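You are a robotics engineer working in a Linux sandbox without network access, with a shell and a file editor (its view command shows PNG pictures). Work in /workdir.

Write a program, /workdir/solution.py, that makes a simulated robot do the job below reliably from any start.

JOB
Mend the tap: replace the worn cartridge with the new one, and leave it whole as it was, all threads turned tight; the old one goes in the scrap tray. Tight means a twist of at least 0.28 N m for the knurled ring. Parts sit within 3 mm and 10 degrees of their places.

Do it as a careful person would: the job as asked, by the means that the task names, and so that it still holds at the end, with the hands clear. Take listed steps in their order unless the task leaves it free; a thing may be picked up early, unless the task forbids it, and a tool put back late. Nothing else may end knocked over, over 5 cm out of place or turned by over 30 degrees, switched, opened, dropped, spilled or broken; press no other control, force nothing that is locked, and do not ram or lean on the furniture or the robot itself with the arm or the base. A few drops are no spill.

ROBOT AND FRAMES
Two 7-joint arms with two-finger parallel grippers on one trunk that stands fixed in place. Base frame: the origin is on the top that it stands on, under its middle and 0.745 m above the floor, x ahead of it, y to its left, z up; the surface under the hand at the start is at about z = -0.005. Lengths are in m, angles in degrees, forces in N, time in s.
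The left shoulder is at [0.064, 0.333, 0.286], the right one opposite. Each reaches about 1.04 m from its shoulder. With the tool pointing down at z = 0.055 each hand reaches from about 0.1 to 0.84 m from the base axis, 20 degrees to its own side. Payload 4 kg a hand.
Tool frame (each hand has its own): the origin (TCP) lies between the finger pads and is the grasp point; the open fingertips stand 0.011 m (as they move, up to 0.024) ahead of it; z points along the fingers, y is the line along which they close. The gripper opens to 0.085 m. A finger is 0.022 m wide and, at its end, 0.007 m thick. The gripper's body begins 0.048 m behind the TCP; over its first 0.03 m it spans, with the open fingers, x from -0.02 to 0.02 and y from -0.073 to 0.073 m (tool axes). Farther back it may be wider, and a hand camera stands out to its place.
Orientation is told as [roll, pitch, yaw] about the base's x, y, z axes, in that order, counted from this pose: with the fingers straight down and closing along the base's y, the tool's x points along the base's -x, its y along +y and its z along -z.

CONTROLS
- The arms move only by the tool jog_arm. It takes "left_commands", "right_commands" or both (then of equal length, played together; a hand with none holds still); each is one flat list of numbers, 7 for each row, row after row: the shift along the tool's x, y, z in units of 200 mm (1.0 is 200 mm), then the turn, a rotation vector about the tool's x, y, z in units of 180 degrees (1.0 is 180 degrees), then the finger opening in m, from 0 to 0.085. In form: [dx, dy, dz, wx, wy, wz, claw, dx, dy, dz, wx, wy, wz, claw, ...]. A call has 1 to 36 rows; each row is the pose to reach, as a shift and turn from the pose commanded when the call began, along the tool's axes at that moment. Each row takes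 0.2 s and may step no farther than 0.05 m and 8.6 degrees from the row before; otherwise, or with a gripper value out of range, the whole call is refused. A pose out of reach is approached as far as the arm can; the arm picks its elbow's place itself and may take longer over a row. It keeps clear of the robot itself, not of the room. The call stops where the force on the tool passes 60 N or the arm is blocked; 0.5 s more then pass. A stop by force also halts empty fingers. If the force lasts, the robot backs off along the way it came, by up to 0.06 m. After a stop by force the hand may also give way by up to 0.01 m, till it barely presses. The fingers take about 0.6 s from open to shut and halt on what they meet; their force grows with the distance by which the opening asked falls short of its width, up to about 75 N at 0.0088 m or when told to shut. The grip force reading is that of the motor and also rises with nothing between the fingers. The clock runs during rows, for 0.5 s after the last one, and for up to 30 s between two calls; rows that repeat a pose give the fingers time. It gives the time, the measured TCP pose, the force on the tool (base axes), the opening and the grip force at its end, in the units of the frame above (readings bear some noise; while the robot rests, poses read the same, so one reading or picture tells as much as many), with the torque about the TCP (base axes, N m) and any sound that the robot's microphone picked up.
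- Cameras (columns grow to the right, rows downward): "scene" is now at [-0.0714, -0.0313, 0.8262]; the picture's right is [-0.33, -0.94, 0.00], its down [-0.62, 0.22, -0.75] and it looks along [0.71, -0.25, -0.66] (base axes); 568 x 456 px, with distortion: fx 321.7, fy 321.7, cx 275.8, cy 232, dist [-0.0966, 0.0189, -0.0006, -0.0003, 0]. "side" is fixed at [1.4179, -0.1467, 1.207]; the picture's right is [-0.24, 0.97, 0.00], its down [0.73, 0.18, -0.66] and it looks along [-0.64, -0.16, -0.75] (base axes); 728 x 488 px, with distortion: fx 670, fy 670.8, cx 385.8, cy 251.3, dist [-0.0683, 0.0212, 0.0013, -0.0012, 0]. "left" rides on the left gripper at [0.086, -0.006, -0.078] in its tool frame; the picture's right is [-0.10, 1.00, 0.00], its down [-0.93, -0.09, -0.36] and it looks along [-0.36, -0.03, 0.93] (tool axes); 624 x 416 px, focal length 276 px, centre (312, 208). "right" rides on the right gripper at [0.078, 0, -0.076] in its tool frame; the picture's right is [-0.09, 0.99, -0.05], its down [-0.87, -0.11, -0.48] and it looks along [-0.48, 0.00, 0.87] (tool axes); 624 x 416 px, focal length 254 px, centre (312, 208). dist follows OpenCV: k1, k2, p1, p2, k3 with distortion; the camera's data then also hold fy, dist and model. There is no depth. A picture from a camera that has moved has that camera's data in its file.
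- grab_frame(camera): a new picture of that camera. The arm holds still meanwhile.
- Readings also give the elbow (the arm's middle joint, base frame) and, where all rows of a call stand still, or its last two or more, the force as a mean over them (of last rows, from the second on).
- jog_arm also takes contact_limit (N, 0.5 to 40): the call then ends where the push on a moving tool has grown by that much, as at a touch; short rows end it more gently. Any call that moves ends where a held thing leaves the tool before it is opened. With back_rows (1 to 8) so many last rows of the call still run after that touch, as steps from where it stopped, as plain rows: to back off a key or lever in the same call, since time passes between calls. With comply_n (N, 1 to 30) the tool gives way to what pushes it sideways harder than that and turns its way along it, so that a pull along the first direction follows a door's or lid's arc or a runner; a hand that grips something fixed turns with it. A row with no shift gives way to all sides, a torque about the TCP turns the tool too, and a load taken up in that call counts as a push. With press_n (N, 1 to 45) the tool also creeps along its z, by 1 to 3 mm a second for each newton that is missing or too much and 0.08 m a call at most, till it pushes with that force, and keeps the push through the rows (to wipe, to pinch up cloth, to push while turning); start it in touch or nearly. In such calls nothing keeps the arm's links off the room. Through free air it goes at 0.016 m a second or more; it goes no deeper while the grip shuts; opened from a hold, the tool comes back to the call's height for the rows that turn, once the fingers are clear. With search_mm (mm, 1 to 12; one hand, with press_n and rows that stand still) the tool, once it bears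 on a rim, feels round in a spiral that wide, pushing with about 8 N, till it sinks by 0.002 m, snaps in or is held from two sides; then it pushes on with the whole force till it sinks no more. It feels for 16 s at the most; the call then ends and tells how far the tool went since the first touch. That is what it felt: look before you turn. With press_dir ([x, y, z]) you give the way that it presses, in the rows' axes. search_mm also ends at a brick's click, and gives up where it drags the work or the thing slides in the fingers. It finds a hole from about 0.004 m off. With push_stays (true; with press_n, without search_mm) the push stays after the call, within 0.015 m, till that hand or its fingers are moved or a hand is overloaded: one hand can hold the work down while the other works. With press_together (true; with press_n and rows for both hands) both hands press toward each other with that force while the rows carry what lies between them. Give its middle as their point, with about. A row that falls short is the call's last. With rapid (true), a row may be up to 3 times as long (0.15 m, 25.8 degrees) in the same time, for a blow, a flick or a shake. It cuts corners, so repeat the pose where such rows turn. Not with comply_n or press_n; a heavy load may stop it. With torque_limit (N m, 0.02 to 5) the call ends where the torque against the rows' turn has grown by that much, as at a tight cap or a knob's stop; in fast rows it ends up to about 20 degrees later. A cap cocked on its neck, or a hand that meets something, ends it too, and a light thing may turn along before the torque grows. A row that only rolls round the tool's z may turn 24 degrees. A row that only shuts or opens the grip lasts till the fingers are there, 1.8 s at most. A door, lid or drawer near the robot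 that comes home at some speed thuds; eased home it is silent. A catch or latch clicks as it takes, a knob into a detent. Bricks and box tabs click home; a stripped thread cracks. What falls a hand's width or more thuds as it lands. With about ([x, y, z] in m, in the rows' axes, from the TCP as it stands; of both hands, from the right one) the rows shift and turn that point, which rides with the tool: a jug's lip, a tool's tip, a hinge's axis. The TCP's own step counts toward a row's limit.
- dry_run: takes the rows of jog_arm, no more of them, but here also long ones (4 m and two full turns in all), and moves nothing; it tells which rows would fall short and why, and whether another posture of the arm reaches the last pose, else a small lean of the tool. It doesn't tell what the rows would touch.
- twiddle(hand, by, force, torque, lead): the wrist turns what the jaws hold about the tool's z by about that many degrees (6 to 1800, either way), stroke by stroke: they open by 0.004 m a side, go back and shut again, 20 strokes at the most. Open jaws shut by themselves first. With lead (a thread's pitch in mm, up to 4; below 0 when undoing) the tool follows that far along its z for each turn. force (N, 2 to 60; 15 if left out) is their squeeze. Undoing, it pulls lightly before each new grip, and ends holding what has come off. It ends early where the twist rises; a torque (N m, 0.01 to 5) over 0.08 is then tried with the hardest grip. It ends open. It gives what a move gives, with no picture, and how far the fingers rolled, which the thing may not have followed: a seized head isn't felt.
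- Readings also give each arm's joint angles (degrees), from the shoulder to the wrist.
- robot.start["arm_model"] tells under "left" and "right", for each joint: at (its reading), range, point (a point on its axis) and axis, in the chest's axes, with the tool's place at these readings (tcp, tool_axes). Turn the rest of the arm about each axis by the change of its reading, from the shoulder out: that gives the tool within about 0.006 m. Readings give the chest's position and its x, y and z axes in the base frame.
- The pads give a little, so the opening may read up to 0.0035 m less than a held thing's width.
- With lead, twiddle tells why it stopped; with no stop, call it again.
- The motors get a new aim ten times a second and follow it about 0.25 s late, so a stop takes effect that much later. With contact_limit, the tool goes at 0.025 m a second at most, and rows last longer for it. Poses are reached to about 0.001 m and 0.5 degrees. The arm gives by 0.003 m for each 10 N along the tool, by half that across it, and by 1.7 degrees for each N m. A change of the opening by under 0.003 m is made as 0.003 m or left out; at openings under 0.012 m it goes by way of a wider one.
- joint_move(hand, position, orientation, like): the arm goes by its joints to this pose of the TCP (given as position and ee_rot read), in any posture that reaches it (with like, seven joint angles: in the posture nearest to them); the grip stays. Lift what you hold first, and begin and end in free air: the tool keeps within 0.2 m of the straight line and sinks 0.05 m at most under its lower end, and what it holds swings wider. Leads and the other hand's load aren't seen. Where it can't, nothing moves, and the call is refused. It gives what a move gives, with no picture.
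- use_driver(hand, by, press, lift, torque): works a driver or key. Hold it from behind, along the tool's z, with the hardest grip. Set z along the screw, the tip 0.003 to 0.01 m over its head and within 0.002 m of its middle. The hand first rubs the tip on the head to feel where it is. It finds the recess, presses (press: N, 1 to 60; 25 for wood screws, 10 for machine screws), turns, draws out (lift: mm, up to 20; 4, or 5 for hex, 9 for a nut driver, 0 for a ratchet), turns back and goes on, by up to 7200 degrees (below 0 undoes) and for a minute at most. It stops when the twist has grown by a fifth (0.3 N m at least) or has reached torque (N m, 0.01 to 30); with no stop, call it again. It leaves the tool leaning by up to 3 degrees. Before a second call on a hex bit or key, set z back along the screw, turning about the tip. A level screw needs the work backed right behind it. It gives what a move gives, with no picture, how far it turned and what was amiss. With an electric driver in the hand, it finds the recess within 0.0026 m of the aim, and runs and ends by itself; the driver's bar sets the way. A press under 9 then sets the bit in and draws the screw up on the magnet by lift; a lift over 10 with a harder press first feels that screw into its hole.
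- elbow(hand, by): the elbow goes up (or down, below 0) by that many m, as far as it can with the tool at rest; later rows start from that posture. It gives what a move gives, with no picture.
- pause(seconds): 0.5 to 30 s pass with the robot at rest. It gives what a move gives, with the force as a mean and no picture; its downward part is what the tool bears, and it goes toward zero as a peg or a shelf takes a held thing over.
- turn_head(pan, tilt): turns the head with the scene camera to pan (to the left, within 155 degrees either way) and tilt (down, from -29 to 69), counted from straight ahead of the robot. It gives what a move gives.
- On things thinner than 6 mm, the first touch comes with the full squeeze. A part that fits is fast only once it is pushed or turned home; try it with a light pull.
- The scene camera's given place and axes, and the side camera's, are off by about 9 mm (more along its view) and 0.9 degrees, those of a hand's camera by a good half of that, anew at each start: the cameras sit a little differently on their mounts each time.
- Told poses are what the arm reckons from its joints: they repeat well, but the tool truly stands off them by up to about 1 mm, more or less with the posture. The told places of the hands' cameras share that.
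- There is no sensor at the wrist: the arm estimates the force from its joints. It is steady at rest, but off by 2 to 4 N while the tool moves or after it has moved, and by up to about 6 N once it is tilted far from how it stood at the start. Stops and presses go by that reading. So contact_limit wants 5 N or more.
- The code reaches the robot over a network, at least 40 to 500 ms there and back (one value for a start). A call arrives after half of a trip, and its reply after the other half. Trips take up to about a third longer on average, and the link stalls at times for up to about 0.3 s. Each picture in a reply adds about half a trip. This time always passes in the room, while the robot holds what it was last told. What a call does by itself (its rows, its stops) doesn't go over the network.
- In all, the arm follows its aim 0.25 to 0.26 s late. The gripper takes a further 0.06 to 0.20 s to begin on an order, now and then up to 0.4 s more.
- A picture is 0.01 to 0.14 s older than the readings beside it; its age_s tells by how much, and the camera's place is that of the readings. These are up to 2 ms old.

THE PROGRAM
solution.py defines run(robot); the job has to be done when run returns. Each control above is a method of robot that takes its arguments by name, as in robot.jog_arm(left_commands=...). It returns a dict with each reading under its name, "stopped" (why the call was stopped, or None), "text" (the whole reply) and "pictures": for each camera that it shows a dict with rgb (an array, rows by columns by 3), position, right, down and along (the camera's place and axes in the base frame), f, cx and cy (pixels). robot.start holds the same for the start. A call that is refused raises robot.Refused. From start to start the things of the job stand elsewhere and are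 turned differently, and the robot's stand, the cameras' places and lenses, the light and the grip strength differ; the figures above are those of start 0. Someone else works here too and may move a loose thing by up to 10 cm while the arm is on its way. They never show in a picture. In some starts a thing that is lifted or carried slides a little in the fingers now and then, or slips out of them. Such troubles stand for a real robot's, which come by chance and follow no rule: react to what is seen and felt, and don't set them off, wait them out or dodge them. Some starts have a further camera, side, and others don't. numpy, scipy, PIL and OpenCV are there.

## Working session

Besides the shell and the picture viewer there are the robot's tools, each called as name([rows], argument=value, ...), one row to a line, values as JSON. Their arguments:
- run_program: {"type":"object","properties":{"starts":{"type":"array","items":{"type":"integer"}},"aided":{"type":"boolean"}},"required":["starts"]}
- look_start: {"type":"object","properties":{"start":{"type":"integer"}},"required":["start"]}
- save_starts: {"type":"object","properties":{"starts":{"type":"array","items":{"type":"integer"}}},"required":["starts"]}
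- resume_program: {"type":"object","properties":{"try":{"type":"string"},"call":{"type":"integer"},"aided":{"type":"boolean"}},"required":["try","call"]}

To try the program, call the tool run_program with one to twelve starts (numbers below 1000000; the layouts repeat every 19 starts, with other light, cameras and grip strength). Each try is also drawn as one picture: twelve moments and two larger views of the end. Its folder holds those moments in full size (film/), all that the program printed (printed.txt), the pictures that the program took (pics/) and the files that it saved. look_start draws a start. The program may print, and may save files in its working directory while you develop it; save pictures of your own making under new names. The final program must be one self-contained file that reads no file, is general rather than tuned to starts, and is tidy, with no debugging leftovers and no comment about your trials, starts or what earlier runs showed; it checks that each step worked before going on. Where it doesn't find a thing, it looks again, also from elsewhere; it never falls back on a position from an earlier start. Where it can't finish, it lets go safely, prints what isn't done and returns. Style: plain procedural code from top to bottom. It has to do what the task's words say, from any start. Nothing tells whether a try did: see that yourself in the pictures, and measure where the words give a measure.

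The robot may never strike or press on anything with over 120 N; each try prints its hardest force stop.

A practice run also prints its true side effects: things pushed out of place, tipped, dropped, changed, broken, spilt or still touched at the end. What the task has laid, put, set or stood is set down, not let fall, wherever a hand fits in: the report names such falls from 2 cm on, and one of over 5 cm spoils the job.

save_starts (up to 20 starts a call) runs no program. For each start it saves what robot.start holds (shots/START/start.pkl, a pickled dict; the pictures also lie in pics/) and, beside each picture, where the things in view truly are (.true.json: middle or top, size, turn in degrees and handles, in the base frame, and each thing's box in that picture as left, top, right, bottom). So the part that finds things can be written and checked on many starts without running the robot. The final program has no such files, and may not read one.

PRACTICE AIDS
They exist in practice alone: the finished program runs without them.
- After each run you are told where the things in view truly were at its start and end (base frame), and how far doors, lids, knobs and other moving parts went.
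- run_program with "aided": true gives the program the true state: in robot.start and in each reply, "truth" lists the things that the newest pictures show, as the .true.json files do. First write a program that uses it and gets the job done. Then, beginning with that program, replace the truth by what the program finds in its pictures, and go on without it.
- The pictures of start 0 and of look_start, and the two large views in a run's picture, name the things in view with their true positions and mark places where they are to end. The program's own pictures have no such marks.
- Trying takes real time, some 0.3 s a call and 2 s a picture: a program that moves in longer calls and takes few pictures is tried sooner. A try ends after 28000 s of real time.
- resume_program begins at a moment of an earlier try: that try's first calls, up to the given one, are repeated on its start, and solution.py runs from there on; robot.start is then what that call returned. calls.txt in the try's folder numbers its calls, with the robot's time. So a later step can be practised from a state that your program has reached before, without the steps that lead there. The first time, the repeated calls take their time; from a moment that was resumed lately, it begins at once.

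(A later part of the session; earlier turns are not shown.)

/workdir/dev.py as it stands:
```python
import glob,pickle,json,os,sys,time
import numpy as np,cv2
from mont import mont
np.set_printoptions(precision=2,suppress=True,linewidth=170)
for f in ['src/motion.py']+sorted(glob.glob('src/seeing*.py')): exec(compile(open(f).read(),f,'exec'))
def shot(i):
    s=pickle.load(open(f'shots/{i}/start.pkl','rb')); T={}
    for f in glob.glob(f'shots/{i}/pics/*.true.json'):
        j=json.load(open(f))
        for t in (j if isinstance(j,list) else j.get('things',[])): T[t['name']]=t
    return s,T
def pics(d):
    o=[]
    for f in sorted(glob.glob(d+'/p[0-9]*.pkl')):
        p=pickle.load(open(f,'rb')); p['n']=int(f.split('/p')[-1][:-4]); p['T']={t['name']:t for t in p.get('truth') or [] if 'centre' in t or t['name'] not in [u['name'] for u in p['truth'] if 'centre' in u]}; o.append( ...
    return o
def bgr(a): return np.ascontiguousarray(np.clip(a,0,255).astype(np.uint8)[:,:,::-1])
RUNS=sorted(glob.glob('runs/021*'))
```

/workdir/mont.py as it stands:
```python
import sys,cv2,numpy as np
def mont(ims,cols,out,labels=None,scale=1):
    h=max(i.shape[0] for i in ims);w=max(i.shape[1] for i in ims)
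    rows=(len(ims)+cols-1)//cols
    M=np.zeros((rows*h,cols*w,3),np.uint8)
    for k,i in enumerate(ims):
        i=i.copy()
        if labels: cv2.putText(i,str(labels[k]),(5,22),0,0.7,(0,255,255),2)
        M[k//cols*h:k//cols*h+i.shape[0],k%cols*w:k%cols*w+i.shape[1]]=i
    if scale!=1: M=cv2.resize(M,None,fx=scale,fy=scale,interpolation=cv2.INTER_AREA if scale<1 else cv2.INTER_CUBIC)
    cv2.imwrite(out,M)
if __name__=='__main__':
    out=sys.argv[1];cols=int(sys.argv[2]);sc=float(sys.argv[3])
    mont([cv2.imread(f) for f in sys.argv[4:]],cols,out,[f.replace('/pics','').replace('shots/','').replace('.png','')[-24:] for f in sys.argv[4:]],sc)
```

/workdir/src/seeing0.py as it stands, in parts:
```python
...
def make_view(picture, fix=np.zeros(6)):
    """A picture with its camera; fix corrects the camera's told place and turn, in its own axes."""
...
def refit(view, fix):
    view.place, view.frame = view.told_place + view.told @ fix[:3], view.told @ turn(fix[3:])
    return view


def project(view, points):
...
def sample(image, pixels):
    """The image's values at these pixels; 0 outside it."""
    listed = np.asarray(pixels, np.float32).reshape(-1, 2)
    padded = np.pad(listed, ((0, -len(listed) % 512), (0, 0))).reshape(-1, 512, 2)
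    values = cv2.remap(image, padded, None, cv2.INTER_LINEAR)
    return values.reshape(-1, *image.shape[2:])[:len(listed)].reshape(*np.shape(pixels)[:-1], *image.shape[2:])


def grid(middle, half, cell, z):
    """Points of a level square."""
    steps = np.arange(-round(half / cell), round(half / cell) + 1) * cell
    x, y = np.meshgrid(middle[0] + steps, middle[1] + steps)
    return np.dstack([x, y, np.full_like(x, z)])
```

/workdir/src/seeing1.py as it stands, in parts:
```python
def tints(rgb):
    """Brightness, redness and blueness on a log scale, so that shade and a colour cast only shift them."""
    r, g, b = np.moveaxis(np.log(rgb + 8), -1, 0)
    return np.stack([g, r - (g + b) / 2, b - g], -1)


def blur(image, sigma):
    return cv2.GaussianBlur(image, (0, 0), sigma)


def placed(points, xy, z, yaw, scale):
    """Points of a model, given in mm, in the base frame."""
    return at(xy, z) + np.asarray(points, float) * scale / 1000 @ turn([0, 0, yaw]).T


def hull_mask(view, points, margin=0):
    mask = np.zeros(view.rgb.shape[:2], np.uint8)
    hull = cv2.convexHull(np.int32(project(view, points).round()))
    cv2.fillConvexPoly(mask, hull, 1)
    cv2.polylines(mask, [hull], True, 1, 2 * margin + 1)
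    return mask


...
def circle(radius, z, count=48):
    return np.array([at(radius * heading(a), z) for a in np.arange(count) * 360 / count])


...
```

```bash
cd /workdir && cat > src/seeing2.py <<'E'


def slab_outline():
    """Points along the slab's upper edges, each with its outward normal, in mm."""
    along, across = np.linspace(SLAB_BACK + 7, SLAB_FRONT - 7, 30), np.linspace(7 - SLAB_SIDE, SLAB_SIDE - 7, 34)
    rows = [(u, side * SLAB_SIDE, SLAB_TOP, 0, side, 0) for side in (-1, 1) for u in along]
    rows += [(u, v, SLAB_TOP, side, 0, 0) for side, u in ((-1, SLAB_BACK), (1, SLAB_FRONT)) for v in across]
    return np.array(rows)[:, :3], np.array(rows)[:, 3:]


def on_tap(tap, points):
    return placed(points, tap.place, tap.floor, tap.yaw, tap.scale)


def slab_edges(view, tap, reach):
    """Where the slab's outline shows against the mat, within reach (mm) of where it is thought to be."""
    points, normals = slab_outline()
    offsets = np.arange(-reach - 4, reach + 4.01, 0.25)
    lines = on_tap(tap, points[:, None] + normals[:, None] * offsets[:, None])
    pixels = project(view, lines)
    column = np.vstack([circle(30, SLAB_TOP, 12), circle(25, 165, 12)])
    hidden = hull_mask(view, on_tap(tap, column), 2) | hull_mask(view, on_tap(tap, box((0, 140), (-14, 14), (70, 110))), 2)
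    hidden |= hull_mask(view, on_tap(tap, box((0, 88), (-10, 10), (150, 165))), 2)
    usable = sample(view.clear * (1 - hidden), pixels).min(1) > 0.99
    usable &= ((view.place - on_tap(tap, points)) * (lines[:, -1] - lines[:, 0])).sum(1) < 0
    colours = sample(blur(view.rgb, 0.8), pixels)
    fall = -ndimage.gaussian_filter1d(colours[..., 0], 2, order=1)
    peak = fall[:, 16:-16].argmax(1) + 16
    rows = np.arange(len(points))
    step = tints(colours[rows, peak - 15]) - tints(colours[rows, peak + 15])
    usable &= (step[:, 0] + step[:, 1] > 0.12) & (step[:, 1] > 0.06)
    before, middle, after = (fall[rows, peak + k] for k in (-1, 0, 1))
    share = np.clip((after - before) / np.maximum(4 * middle - 2 * before - 2 * after, 1e-6), -1, 1)
    found = pixels[rows, peak] + (pixels[rows, peak + 1] - pixels[rows, peak]) * share[:, None]
    tangent = project(view, on_tap(tap, points + np.cross(normals, [0, 0, 1]))) - project(view, on_tap(tap, points))
    across = tangent[:, ::-1] * [1, -1] / np.linalg.norm(tangent, axis=1, keepdims=True)
    return points[usable], found[usable], across[usable]


def find_dots(view, near, z, scale, reach):
    """The pixels of the lever's red and blue dot, if they lie within reach of a place at height z."""
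    points = grid(near, reach + 0.012, 0.0005, z)
    top = sample(view.rgb * view.clear[..., None], project(view, points))
    spots = []
    for tint in (top[..., 0] - np.maximum(top[..., 1], top[..., 2]), top[..., 2] - top[..., 0]):
        peaks = blur(tint, 2.5) - blur(tint, 8)
        rows, columns = np.nonzero((peaks == ndimage.maximum_filter(peaks, 9)) & (peaks > 6))
        spots.append([(peaks[r, c], r, c, peaks) for r, c in zip(rows, columns) if min(r, c) > 6 and max(r, c) < len(top) - 7])
    gap = np.linalg.norm(DOTS[0] - DOTS[1]) * scale / 0.5
    pairs = [(a, b) for a in spots[0] for b in spots[1] if abs(np.hypot(a[1] - b[1], a[2] - b[2]) / gap - 1) < 0.3]
    if not pairs:
        return None
    middles = []
    for height, r, c, peaks in max(pairs, key=lambda pair: pair[0][0] * pair[1][0]):
        weights = np.maximum(peaks[r - 6:r + 7, c - 6:c + 7] - height / 2, 0)[..., None]
        middles.append((points[r - 6:r + 7, c - 6:c + 7] * weights).sum((0, 1)) / weights.sum())
    return project(view, middles)
E
cat > t3.py <<'E'
from dev import *
for d in RUNS:
    P=pics(d)[1:5]; T=P[0]['T']; m=T['new cartridge']['foot_top_z'][0]; s=(T['tap lever']['foot_top_z'][1]-m)/0.1665
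    s2=np.mean([T['mixer tap']['size'][1]/0.170,T['mixer tap']['size'][0]/0.2,s])
    tap=SimpleNamespace(place=np.array(T['chrome dome']['centre'][:2]),floor=m,yaw=T['chrome dome']['yaw']-90,scale=s2)
    V=[make_view(p) for p in P]
    E=[slab_edges(v,tap,14) for v in V]; D=[find_dots(v,tap.place,m+0.165*s,s,0.03) for v in V]
    def res(x,parts=False):
        t=SimpleNamespace(place=tap.place,floor=m,yaw=tap.yaw+x[6],scale=s2); r=[]; rd=[]
        for v,(pt,f,n),dd in zip(V,E,D):
            refit(v,np.r_[x[:3]/1000,x[3:6]]); q=pt.copy(); q[:,0]+=(pt[:,0]==SLAB_BACK)*x[7]+(pt[:,0]==SLAB_FRONT)*x[8]; q[:,1]+=(pt[:,1]==-SLAB_SIDE)*x[9]+(pt[:,1]==SLAB_SIDE)*x[10]; q[:,2]+=x[11]
            r.append(((project(v,on_tap(t,q))-f)*n).sum(1))
            if dd is not None: rd.append(3*(project(v,on_tap(t,DOTS+[[x[12],x[13],0],[x[14],x[15],0]]))-dd).ravel())
        if parts: return np.concatenate(r),np.concatenate(rd)
        return np.concatenate(r+rd+[x[:3]/10,x[3:6]/2])
    x=least_squares(res,np.zeros(16),loss='soft_l1',f_scale=1).x; x=least_squares(res,x,loss='cauchy',f_scale=0.5).x; r,rd=res(x,True)
    print(d[9:],round(s2,3),'fix',x[:7],'slab',x[7:12]+[SLAB_BACK,SLAB_FRONT,-SLAB_SIDE,SLAB_SIDE,SLAB_TOP],'dots',x[12:]+DOTS[:,:2].ravel(),len(r),np.percentile(abs(r),[50,90]),len(rd),round(abs(rd).max()/3,2))
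E
python3 t3.py
```

```text
start1 0.971 fix [ 3.69 -0.67 -5.76 -0.1  -1.91  3.45 -3.66] slab [-49.79 108.87 -96.37 101.33  31.98] dots [ 7.8  -1.71  7.79  7.69] 338 [0.18 0.48] 16 1.04
start10 0.966 fix [ 1.7  -0.48 -9.44  0.42  0.37  0.65 -0.35] slab [-50.21 108.75 -98.16 100.8   30.36] dots [ 7.47 -3.18  7.54  6.4 ] 201 [0.11 0.37] 16 0.37
start12 1.018 fix [-2.48 -0.37 -0.14  0.29 -0.07 -0.06  0.45] slab [ -49.38  110.64 -100.09   99.85   30.37] dots [ 8.42 -4.63  8.43  4.98] 227 [0.11 0.3 ] 16 0.33
start13 0.926 fix [ 2.53  1.95 -3.22 -0.05  0.74 -0.97  1.48] slab [ -49.47  109.11 -100.57   97.57   32.19] dots [ 7.88 -5.58  7.94  3.89] 241 [0.1  0.24] 16 0.28
start16 1.022 fix [ 0.19  0.91 -1.54 -0.4  -0.47  0.12 -0.9 ] slab [-50.11 108.63 -98.41  98.84  32.38] dots [ 7.07 -4.29  7.18  5.4 ] 169 [0.14 0.33] 16 0.36
start18 0.937 fix [-3.51  2.32  2.85 -0.14 -0.15 -0.78  0.78] slab [ -48.7   108.71 -100.92   98.16   31.37] dots [ 7.23 -5.74  7.29  3.85] 178 [0.11 0.34] 16 0.66
start19 0.997 fix [ 11.51   4.07  -0.79   0.14  -5.1   11.77 -12.54] slab [-50.62 106.94 -91.74 103.68  33.93] dots [ 6.4   2.5   6.41 12.16] 227 [0.15 0.45] 16 1.5
start3 0.966 fix [-1.74 -1.57  3.99  0.3   0.31 -0.09  0.  ] slab [-49.53 109.24 -99.15  97.34  30.82] dots [ 8.44 -5.37  8.6   4.22] 203 [0.15 0.49] 16 0.74
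start4 0.951 fix [ 1.57 -1.35  2.83  0.26 -0.13  0.2  -1.13] slab [-48.9  109.45 -99.18  98.12  32.19] dots [ 8.37 -4.61  8.41  5.04] 186 [0.12 0.42] 16 0.5
start6 1.023 fix [ -2.74  -1.72 -12.45   0.14  -0.96   0.43  -0.98] slab [-48.82 108.95 -98.43  99.39  33.53] dots [ 7.74 -3.82  7.75  5.83] 205 [0.08 0.3 ] 16 0.43
start8 0.982 fix [-2.65 -0.37  4.19 -0.54 -0.39  0.36 -0.47] slab [-48.86 110.48 -99.78 100.22  32.81] dots [ 8.51 -4.38  8.51  5.23] 179 [0.1  0.26] 16 0.79
start9 0.995 fix [-3.75  7.11  8.87 -0.36  0.04  0.25 -0.59] slab [-49.96 109.16 -99.27  99.59  31.82] dots [ 7.34 -4.47  7.3   5.28] 183 [0.08 0.2 ] 16 0.42
```

```bash
cd /workdir && ls && ls runs | tail -30 && cat src/motion.py
```

```text
dev.py
e1.py
e2.py
lg.sh
lib0.py
mont.py
pics
pm.py
runs
shots
solution.py
src
start0
t1.py
t2.py
t3.py
tmp
019_start0
019_start11
019_start16
019_start7
020_start1
020_start10
020_start12
020_start13
020_start16
020_start18
020_start19
020_start3
020_start4
020_start6
020_start8
020_start9
021_start1
021_start10
021_start12
021_start13
021_start16
021_start18
021_start19
021_start3
021_start4
021_start6
021_start8
021_start9
022_start10
023_start10
from types import SimpleNamespace

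import cv2
import numpy as np
from scipy import ndimage
from scipy.optimize import least_squares
from scipy.spatial.transform import Rotation

FINGERS_DOWN = np.diag([-1.0, 1.0, -1.0])
WRIST_TO_TCP = 0.31
WRIST_REACH = (0.28, 0.705)     # comfortable distance of the wrist from the shoulder
SHUT = 0.0


class Trouble(Exception):
    """A step could not be done."""


class Dropped(Trouble):
    """A part has left the fingers."""


# ---------------------------------------------------------------- moving

def heading(degrees):
    return np.array([np.cos(np.radians(degrees)), np.sin(np.radians(degrees))])


def bearing(vector):
    return np.degrees(np.arctan2(vector[1], vector[0]))


def wrap(angle, period=360.0):
    return (angle + period / 2) % period - period / 2


def at(xy, z):
    return np.array([xy[0], xy[1], z])


def turn(vector):
    return Rotation.from_rotvec(vector, degrees=True).as_matrix()


def ask(job, control, **arguments):
    """Use a control of the robot and keep its readings."""
    job.reply = getattr(job.robot, control)(**arguments)
    job.heard += str(job.reply.get("heard") or "")
    return job.reply


def position(job):
    return np.array(job.reply[job.hand + "_position"])


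def axes(job):
    angles = job.reply[job.hand + "_ee_rot"]
    return Rotation.from_euler("xyz", angles, degrees=True).as_matrix() @ FINGERS_DOWN


def force(job):
    return np.array(job.reply[job.hand + "_contact_force"])


def width(job):
    return job.reply[job.hand + "_gripper_width"]


def tool_axes(yaw, lean=(0.0, 0.0, 0.0)):
    """The fingers down, turned by yaw and then leant by a level rotation vector."""
    return turn(lean) @ turn([0, 0, yaw]) @ FINGERS_DOWN


def yaw_and_lean(job):
    now = job.aim[1]
    normal = np.cross([0, 0, -1.0], now[:, 2])
    size = np.linalg.norm(normal)
    lean = normal / max(size, 1e-9) * np.degrees(np.arctan2(size, -now[2, 2]))
    return bearing(-(turn(-lean) @ now)[:, 0]), lean


def shoulder(job, hand=None):
    points = job.arm_model[hand or job.hand]["point"]
    return np.array(job.reply["chest position"]) + at(points[0], points[1][2])


def outward(job, place):
    return bearing(np.asarray(place)[:2] - shoulder(job)[:2])


def wrist_angle(job, place, yaw):
    """Where in its travel (0 to 360 degrees) the wrist stands with the tool at this yaw."""
    return (yaw - outward(job, place)) % 360


def lean_to_reach(job, place):
    """The least lean of the tool that brings a place within comfortable reach."""
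    axis = at(heading(outward(job, place) - 90), 0)
    for angle in sorted(np.arange(-30, 55, 0.5), key=abs):
        wrist = place - WRIST_TO_TCP * tool_axes(0, axis * angle)[:, 2]
        if WRIST_REACH[0] <= np.linalg.norm(wrist - shoulder(job)) <= WRIST_REACH[1]:
            return axis * angle
    raise Trouble("a place is out of reach")


def tip_length(opening):
    """How far the fingertips stand ahead of the TCP; they swing on links as they shut."""
    return np.sqrt(0.05715 ** 2 - (opening / 2 - 0.0049) ** 2) - 0.0325


def twist_between(first, second):
    return Rotation.from_matrix(first.T @ second).as_rotvec(degrees=True)


def between(first, second, share):
    return first[0] + (second[0] - first[0]) * share, first[1] @ turn(twist_between(first[1], second[1]) * share)


def miss(job, pose):
    """How far the tool stands off a pose, in m and in degrees."""
    return np.linalg.norm(position(job) - pose[0]), np.linalg.norm(twist_between(axes(job), pose[1]))


def jog(job, poses, **options):
    """Play rows through these poses. job.aim follows the pose that the arm was last told."""
    place, frame = job.aim
    numbers = []
    for p, r in poses:
        numbers += [*(frame.T @ (p - place) / 0.2), *(twist_between(frame, r) / 180), job.opening]
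    options[job.hand + "_commands"] = [float(n) for n in numbers]
    reply = ask(job, "jog_arm", **options)
    if "out of reach" in reply["text"] or "now the measured one" in reply["text"]:
        job.aim = position(job), axes(job)
    elif reply["stopped"]:
        line = [between(a, b, s) for a, b in zip([job.aim] + poses, poses) for s in np.linspace(0, 1, 40)]
        job.aim = min(line, key=lambda pose: np.hypot(*np.multiply(miss(job, pose), [1000, 1])))
    else:
        job.aim = poses[-1]
    if job.held and width(job) < job.held - 0.004:
        job.held = None
        raise Dropped("a part slipped out of the fingers")
    return reply["stopped"]


def stand(job, count=1, **options):
    return jog(job, [job.aim] * count, **options)


def grip(job, opening):
    job.opening, job.held = min(opening, 0.085), None
    stand(job)
    return width(job)


def shift(job, way, step, **options):
    """Shift the tool by a way in the base's axes."""
    count = int(np.clip(np.ceil(np.linalg.norm(way) / step), 1, 36))
    return jog(job, [(job.aim[0] + np.array(way) * (i + 1) / count, job.aim[1]) for i in range(count)], **options)


def move(job, place, yaw=None, lean=None, step=0.03, rest=0):
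    """Go straight through free air, turning the way that keeps the wrist off its stops."""
    start = job.aim[0]
    start_yaw, start_lean = yaw_and_lean(job)
    lean = lean_to_reach(job, place) if lean is None else np.array(lean, float)
    model = job.arm_model[job.hand]
    sense = -np.dot(model["axis"][6], model["tool_axes"][2])
    by_joint = outward(job, start) + 180 + sense * job.reply[job.hand + "_joint angles"][6]
    start_yaw = by_joint + wrap(start_yaw - by_joint)
    if yaw is None:
        yaw = outward(job, place) + np.clip(start_yaw - outward(job, place), 20, 340)
    yaw = outward(job, place) + wrist_angle(job, place, yaw)
    angle = abs(yaw - start_yaw) + np.linalg.norm(lean - start_lean)
    count = int(max(1, np.ceil(np.linalg.norm(place - start) / step), np.ceil(angle / 8.2)))
    poses = [(start + (place - start) * s,
              tool_axes(start_yaw + (yaw - start_yaw) * s, start_lean + (lean - start_lean) * s))
             for s in np.minimum(np.arange(1, count + rest + 1) / count, 1)]
    for first in range(0, len(poses), 21):
        if jog(job, poses[first:first + 21]):
            raise Trouble("the arm was stopped: " + job.reply["stopped"])
        distance, askew = miss(job, poses[first:first + 21][-1])
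        if distance > 0.015 or askew > 5:
            job.aim = position(job), axes(job)
            raise Trouble("the arm fell short of a pose")
    job.aim = between(job.aim, (position(job), axes(job)), 1.0 if distance > 0.002 or askew > 1.2 else 0.1)


def move_exactly(job, place, yaw, lean=(0, 0, 0), step=0.02):
    for _ in range(3):
        move(job, place, yaw, lean, step, rest=3)
        distance, askew = miss(job, (place, tool_axes(yaw, lean)))
        if distance < 0.0005 and askew < 0.4:
            return
        job.aim = between(job.aim, (position(job), axes(job)), 0.7)


def roll(job, degrees, sink=0.0, step=22.5, **options):
    """Turn about the tool's own axis (clockwise from above, 180 degrees at most) while sinking."""
    place, frame = job.aim
    shares = np.linspace(0, 1, int(np.ceil(abs(degrees) / step)) + 1)[1:]
    return jog(job, [(place - [0, 0, sink * s], frame @ turn([0, 0, degrees * s])) for s in shares], **options)


def touch_down(job, lowest):
    """Sink gently till something is met; tells whether it was."""
    for _ in range(4):
        free = force(job)[2]
        if job.aim[0][2] < lowest + 0.001 or not shift(job, [0, 0, lowest - job.aim[0][2]], 0.0025, contact_limit=6):
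            return force(job)[2] - free > 3
        met = position(job)[2]
        shift(job, [0, 0, -0.0025], 0.0025)
        if position(job)[2] > met - 0.0012:
            return True
    return True


def press(job, newtons):
    """Lean on what the tool touches, through the arm's own give."""
    for _ in range(6):
        missing = newtons - force(job)[2]
        if missing < 2.5:
            break
        shift(job, [0, 0, -min(missing / 2600, 0.009)], 0.002)


def ease(job):
    """Take the push off, leaving the tool where it is."""
    shift(job, [0, 0, position(job)[2] - job.aim[0][2]], 0.005)
```

```bash
cd /workdir && cat src/debug.py && cat e1.py
```

```text
# ---- development only
import time, pickle, json, sys
_T0=time.time(); _D={'n':0,'pics':0}
class _Spy:
    def __init__(s,robot,limit=700,secs=2400):
        s._r=robot; s.start=robot.start; s.Refused=robot.Refused; s._limit=limit; s._secs=secs; s._log=open('log.txt','w'); s.truth=robot.start.get('truth'); s.last=robot.start
    def __getattr__(s,name):
        f=getattr(s._r,name)
        def g(**kw):
            if _D['n']-_D.get('n0',0)>s._limit or time.time()-_T0>s._secs: raise SystemExit('budget')
            r=f(**kw)
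            if name!='dry_run': _D['n']+=1
            if r.get('truth'): s.truth=r['truth']
            fr=sys._getframe(1); names=[]
            while fr and len(names)<6:
                if fr.f_code.co_name not in('ask','jog','stand','<module>','run','_run_code','_run_module_as_main','<listcomp>'): names.append(fr.f_code.co_name)
                fr=fr.f_back
            who='<'.join(names[:3])
            if name=='grab_frame':
                cam=kw['camera']; pic=dict(r['pictures'][cam]); pic['truth']=r.get('truth'); pic['read']={k:v for k,v in s.last.items() if k not in('pictures','text','truth')}; pic['cam']=cam; pic['who']=who
                pickle.dump(pic,open('p%03d.pkl'%_D['n'],'wb')); line='%d pic %s %s'%(_D['n'],cam,who)
            elif name=='dry_run': line='dry '+r['text'][:200]
            else:
                s.last=r
                h=kw.get('hand') or ('left' if 'left_commands' in kw else 'right')
                ex={k:v for k,v in r.items() if not k.startswith(('left_','right_','chest','head','stopped')) and 'joints allow' not in k and k not in('pictures','text','truth','clock','arm_model')}
                line=' '.join(map(str,[_D['n'],who,'t',r['clock'],[round(1000*x,1) for x in r[h+'_position']],r[h+'_ee_rot'],'F',r[h+'_contact_force'],'T',r[h+'_torque'],'w',round(1000*r[h+'_gripper_width'],1),(r['stopped'] or '')[:60]+('(M)' if 'now the measured one' in r['text'] else ''),ex or ''])).replace(', ',' ')
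                line+=' |q '+' '.join('%.0f'%x for x in r[h+'_joint angles'])
                if r.get('truth'): line+=' |'+' '.join('%s:%s/%.0f/%s'%(t['name'].split()[1 if t['name'].startswith('tap') else 0][:4],','.join('%.0f'%(1000*x) for x in t['centre']),t['yaw'],t['tilt']) for t in r['truth'] if 'centre' in t and 'leaf' not in t['name'] and 'board' not in t['name'])
            s._log.write(line+'\n'); s._log.flush()
            return r
        return g
def log(job,*a):
    job.robot._log.write('## '+' '.join(map(str,a))+'\n'); job.robot._log.flush()
def true(job,name):
    for t in job.robot.truth or []:
        if name in t['name']: return t
PITCH=0.0015
def pic(job): job.robot.grab_frame(camera=job.hand)
def tap_true(job):
    t=true(job,'mixer'); a=t['yaw']-90
    return np.array(t['centre'][:2])-0.0352*job.s*heading(a),a
def lift(job,z):
    job.held=width(job)
    shift(job,[0,0,0.018],0.002)
    move(job,at(job.aim[0],z),step=0.015)
def put(job,q,zlow,yaw=None):
    move(job,at(q,job.aim[0][2]),yaw); pic(job)
    move(job,at(q,zlow+0.008),yaw)
    touch_down(job,zlow-0.008); ease(job); p=position(job); grip(job,width(job)+0.014)
    move(job,p+[0,0,0.045]); pic(job)
    return p
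def feel(job,c,z,Y,d):
    for y in (Y-90 if wrist_angle(job,c,Y)>180 else Y+90,Y):
        job.opening=d+0.012
        move_exactly(job,at(c,z),y); grip(job,0); stand(job,2)
        ax=axes(job)[:2,1]; c=c+ax*(ax@(position(job)[:2]-c))
        grip(job,d+0.012)
    return c
def take(job,q,z,Y,d,both=True,name=None):
    job.opening=0.085; q0=np.array(true(job,name)['centre'][:2])
    move(job,at(q,0.24),Y); pic(job)
    y2=Y-90 if wrist_angle(job,q,Y)>180 else Y+90
    if name!='new': move(job,at(q+0.05*heading(Y),z+0.1),Y); pic(job)
    for k in range(2):
        q1=np.array(true(job,name)['centre'][:2])
        if np.linalg.norm(q1-q0)>0.002: print('MOVED',name,q1-q0,_D['n']); q=q+q1-q0; q0=q1; move(job,at(job.aim[0],0.16)); move(job,at(q,0.16))
        elif k: break
        move(job,at(q,z+0.06),y2); pic(job)
    job.opening=d+0.014
    if both:
        move_exactly(job,at(q,z),y2); grip(job,0); grip(job,d+0.014)
    else: move(job,at(q,z+0.045),Y); pic(job)
    move_exactly(job,at(q,z),Y); pic(job); grip(job,0)
def stage(job,name):
    log(job,'STAGE',name,_D['n']); print('STAGE',name,_D['n'],job.reply['clock'],job.heard); job.heard=''
def run(robot):
    robot=_Spy(robot)
    job=SimpleNamespace(robot=robot,hand='right',opening=0.085,heard='',held=None,arm_model=robot.start['arm_model'],reply=robot.start)
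    try: work(job,robot)
    except (Trouble,robot.Refused) as e:
        print('TROUBLE',e,_D['n'],job.heard); grip(job,0.085); pic(job); move(job,at(position(job),0.22)); pic(job); move(job,at(position(job),0.33)); pic(job); robot.grab_frame(camera='scene')
def work(job,robot):
    t=true(job,'dome'); c=np.array(t['centre'][:2]); a=t['yaw']-90; m=true(job,'new')['foot_top_z'][0]
    s=job.s=(true(job,'lever')['foot_top_z'][1]-m)/0.1665
    hands=sorted(['left','right'],key=lambda h:np.linalg.norm(shoulder(job,h)[:2]-c))
    job.hand=hands[1]; job.aim=position(job),axes(job); sg=1 if job.hand=='left' else -1
    az=outward(job,position(job))
    move(job,at(position(job),0.45))
    for b in np.linspace(az,sg*95,4)[1:]: move(job,at(shoulder(job)[:2]+0.38*heading(b),0.45),b+sg*100)
    job.hand=hands[0]; job.aim=position(job),axes(job)
    robot.grab_frame(camera='scene')
    Y=a+180
    move(job,at(position(job),0.42)); move(job,at(c,0.38),Y); ask(job,'elbow',hand=job.hand,by=0.3); job.aim=position(job),axes(job); pic(job)
    for dy,z in ((-110,0.27),(110,0.215),(0,0.21)):
        y=outward(job,c)+180+dy; move(job,at(c+0.037*heading(a)+0.03*heading(y),m+z),y); pic(job)
    grip(job,0); move(job,at(c,m+0.2),Y); touch_down(job,m+0.17); ease(job); move(job,at(c,m+0.2),Y); grip(job,0.06)
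    stage(job,'lever')
    F=lambda u,v:c+u*heading(a)+v*heading(a+90)
    spots=dict(lever=F(0.02,-0.16),dome=F(0.01,-0.245),ring=F(0.1,-0.245))
    zl=m+0.141*s+tip_length(0.041); zd=m+0.1185*s+tip_length(0.048); zr=m+0.1185*s+tip_length(0.04)
    move_exactly(job,at(c,zl),Y); grip(job,0); pic(job); lift(job,zl+0.04); pic(job)
    pl=put(job,spots['lever'],zl-0.138*s)
    stage(job,'dome')
    move(job,at(pl,m+0.2)); move(job,at(c,m+0.2),Y); pic(job); c,a=tap_true(job); Y=a+180
    job.opening=0.062; move_exactly(job,at(c,zd),Y); grip(job,0); pic(job); lift(job,zd+0.055); pic(job)
    pd=put(job,spots['dome'],zd-0.115*s)
    stage(job,'ring')
    move(job,at(pd,m+0.2)); move(job,at(c,m+0.2),Y); pic(job); c,a=tap_true(job); Y=a+180
    job.opening=0.055; move(job,at(c,zr+0.02),Y); c=feel(job,c,zr,Y,0.04*s)
    y0=outward(job,c)+180-88; z=zr; turned=0
    move_exactly(job,at(c,z),y0)
    for k in range(14):
        grip(job,0)
        if k==0:
            press(job,15); roll(job,-40,-PITCH*40/360,5); ease(job); roll(job,-136,-PITCH*136/360)
        else: roll(job,-176,-PITCH*176/360)
        z+=PITCH*176/360; turned+=176
        if turned>700:
            z0=position(job)[2]; shift(job,[0,0,0.005],0.0025)
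            if position(job)[2]>z0+0.003 and force(job)[2]>-7: break
            ease(job)
        grip(job,0.04*s+0.01); roll(job,176); move(job,at(c,z),y0)
    print('turned',turned)
    lift(job,z+0.055); pic(job)
    pr=put(job,spots['ring'],zr-0.110*s,Y)
    stage(job,'worn')
    move(job,at(pr,m+0.2)); move(job,at(c,m+0.2),Y); pic(job); c,a=tap_true(job); Y=a+180
    zw=m+0.119*s+tip_length(0.024)
    job.opening=0.04; move(job,at(c,zw+0.03),Y); c=feel(job,c,zw,Y,0.024*s); move_exactly(job,at(c,zw),Y); grip(job,0); pic(job)
    for k in range(5): shift(job,[0,0,0.004],0.002)
    lift(job,zw+0.06); pic(job)
    t=true(job,'tray'); q=np.array(t['top'][:2]); move(job,at(q,job.aim[0][2]),outward(job,q)+180); pic(job)
    t=true(job,'tray'); q=np.array(t['top'][:2]); yq=outward(job,q)+180
    pw=put(job,q,zw-0.0785*s+0.004,yq); move(job,at(pw,m+0.2)); ask(job,'elbow',hand=job.hand,by=0.3); job.aim=position(job),axes(job)
    stage(job,'new')
    move(job,at(pw,m+0.2))
    t=true(job,'new'); b=t['yaw']-90; q=np.array(t['centre'][:2])-0.0012*heading(b); job.opening=0.085
    move(job,at(q,m+0.2),outward(job,q)+180); pic(job)
    t=true(job,'new'); b=t['yaw']-90; q=np.array(t['centre'][:2])-0.0012*heading(b)
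    L=lean_to_reach(job,at(q,m+0.12))
    if np.linalg.norm(L)>0:
        y=outward(job,q)+180; g=at(q,m+0.046*s)-0.016*tool_axes(0,L)[:,2]
        move(job,g+[0,0,0.06],y,L); pic(job); job.opening=0.04; move_exactly(job,g,y,L); grip(job,0); job.held=width(job)
        d=at(F(0.16,-0.15)-q,0); move(job,g+[0,0,0.04],y,L); move(job,g+[0,0,0.15],y); move(job,g+d+[0,0,0.15],y); move(job,g+d+[0,0,0.008],y,L)
        touch_down(job,g[2]-0.008); ease(job); grip(job,0.04); move(job,g+d+[0,0,0.06],y,L); pic(job)
        t=true(job,'new'); b=t['yaw']-90; q=np.array(t['centre'][:2])-0.0012*heading(b)
    job.opening=0.085
    for dy in (-45,45):
        y=outward(job,q)+180+dy; move(job,at(q+0.075*heading(y),m+0.155),y); pic(job)
    t=true(job,'new'); b=t['yaw']-90; q=np.array(t['centre'][:2])-0.0012*heading(b)
    k=min(range(4),key=lambda k:max(abs(wrist_angle(job,q,b+90*k)-180),abs(wrist_angle(job,c,a+90*k)-180)))
    zn=m+0.057*s+tip_length(0.009)
    take(job,q,zn,b+90*k,0.016,name='new'); lift(job,zn+0.135); pic(job)
    c2,a=tap_true(job); log(job,'felt',c,'true',c2)
    move(job,at(c,zn+0.135),a+90*k); pic(job); move_exactly(job,at(c,zn+0.12*s),a+90*k); pic(job)
    def seat(z,tol):
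        touch_down(job,z-0.005)
        if position(job)[2]>z+tol:
            print('search at',position(job)[2]-z)
            ease(job); stand(job,5,press_n=12,search_mm=4); print(job.reply['text'][-300:]); 
            job.aim=position(job),axes(job)
            touch_down(job,z-0.012)
    seat(zn+0.0785*s,0.004); press(job,15); print('cart seat',position(job)[2]-zn-0.0785*s); ease(job); grip(job,0.04); move(job,at(c,m+0.2)); pic(job)
    stage(job,'ring on'); Y=a+180
    q=np.array(true(job,'ring')['centre'][:2]); z=m+0.009*s+tip_length(0.04)
    take(job,q,z,Y,0.04*s,name='ring'); lift(job,z+0.165); pic(job)
    y0=outward(job,c)+180+88
    move(job,at(c,z+0.165),y0); pic(job); move_exactly(job,at(c,z+0.137*s),y0); pic(job)
    seat(z+0.1155*s,0.003); press(job,8); z1=position(job)[2]; print('ring start',z1-z-0.11*s); turned=0
    for k in range(12):
        a0=yaw_and_lean(job)[0]
        st=roll(job,176,PITCH*176/360,step=12,torque_limit=0.3); turned+=wrap(a0-yaw_and_lean(job)[0]-90)+90
        z1=position(job)[2]
        ease(job); grip(job,0.04*s+0.01); roll(job,min(-1,wrap(yaw_and_lean(job)[0]-y0+90)-90)); move(job,at(c,zr),y0); 
        if st:
            T0=job.reply[job.hand+'_torque'][2]; print('stop at',turned,z1-z-0.11*s)
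            if turned>500: break
        grip(job,0); press(job,10)
    job.aim=position(job),axes(job); move_exactly(job,at(c,zr-0.001),y0); T0=job.reply[job.hand+'_torque'][2]; grip(job,0); press(job,15)
    for k in range(10):
        roll(job,5,0.00002,2.5); T=[]; lag=[]
        for i in range(2): stand(job); T.append(round(job.reply[job.hand+'_torque'][2]-T0,2)); lag.append(round(float(twist_between(axes(job),job.aim[1])[2]),1))
        print('tight',T,lag,wrap(true(job,'ring')['yaw']-true(job,'mixer')['yaw']),true(job,'mixer')['yaw'])
        if np.mean(T)>0.5: break
    ease(job); grip(job,0.06); move(job,at(c,m+0.2),Y); pic(job); c,a=tap_true(job); Y=a+180
    stage(job,'dome on')
    q=np.array(true(job,'dome')['centre'][:2]); z=m+0.0035*s+tip_length(0.048)
    take(job,q,z,Y,0.048*s,name='dome'); lift(job,z+0.165); pic(job)
    move(job,at(c,z+0.165),Y); move_exactly(job,at(c,z+0.135*s),Y); pic(job)
    seat(z+0.115*s,0.006); print('dome touch',position(job)[2]-z-0.115*s); press(job,35); print('dome seat',position(job)[2]-z-0.115*s); ease(job); grip(job,0.065); move(job,at(c,m+0.2)); pic(job)
    stage(job,'lever on')
    t=true(job,'lever'); b=t['yaw']-90; q=np.array(t['centre'][:2])-0.0325*s*heading(b); z=m+0.003*s+tip_length(0.041)
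    take(job,q,z,b+180,0.041*s,False,name='lever'); lift(job,z+0.17); pic(job)
    move(job,at(c,z+0.17),Y); move_exactly(job,at(c,z+0.156*s),Y); pic(job)
    seat(z+0.138*s,0.007); print('lever touch',position(job)[2]-z-0.138*s); press(job,35); print('lever seat',position(job)[2]-z-0.138*s); ease(job); grip(job,0.06); move(job,at(c,m+0.22)); pic(job)
    move(job,at(c,m+0.32))
    stage(job,'end')
```

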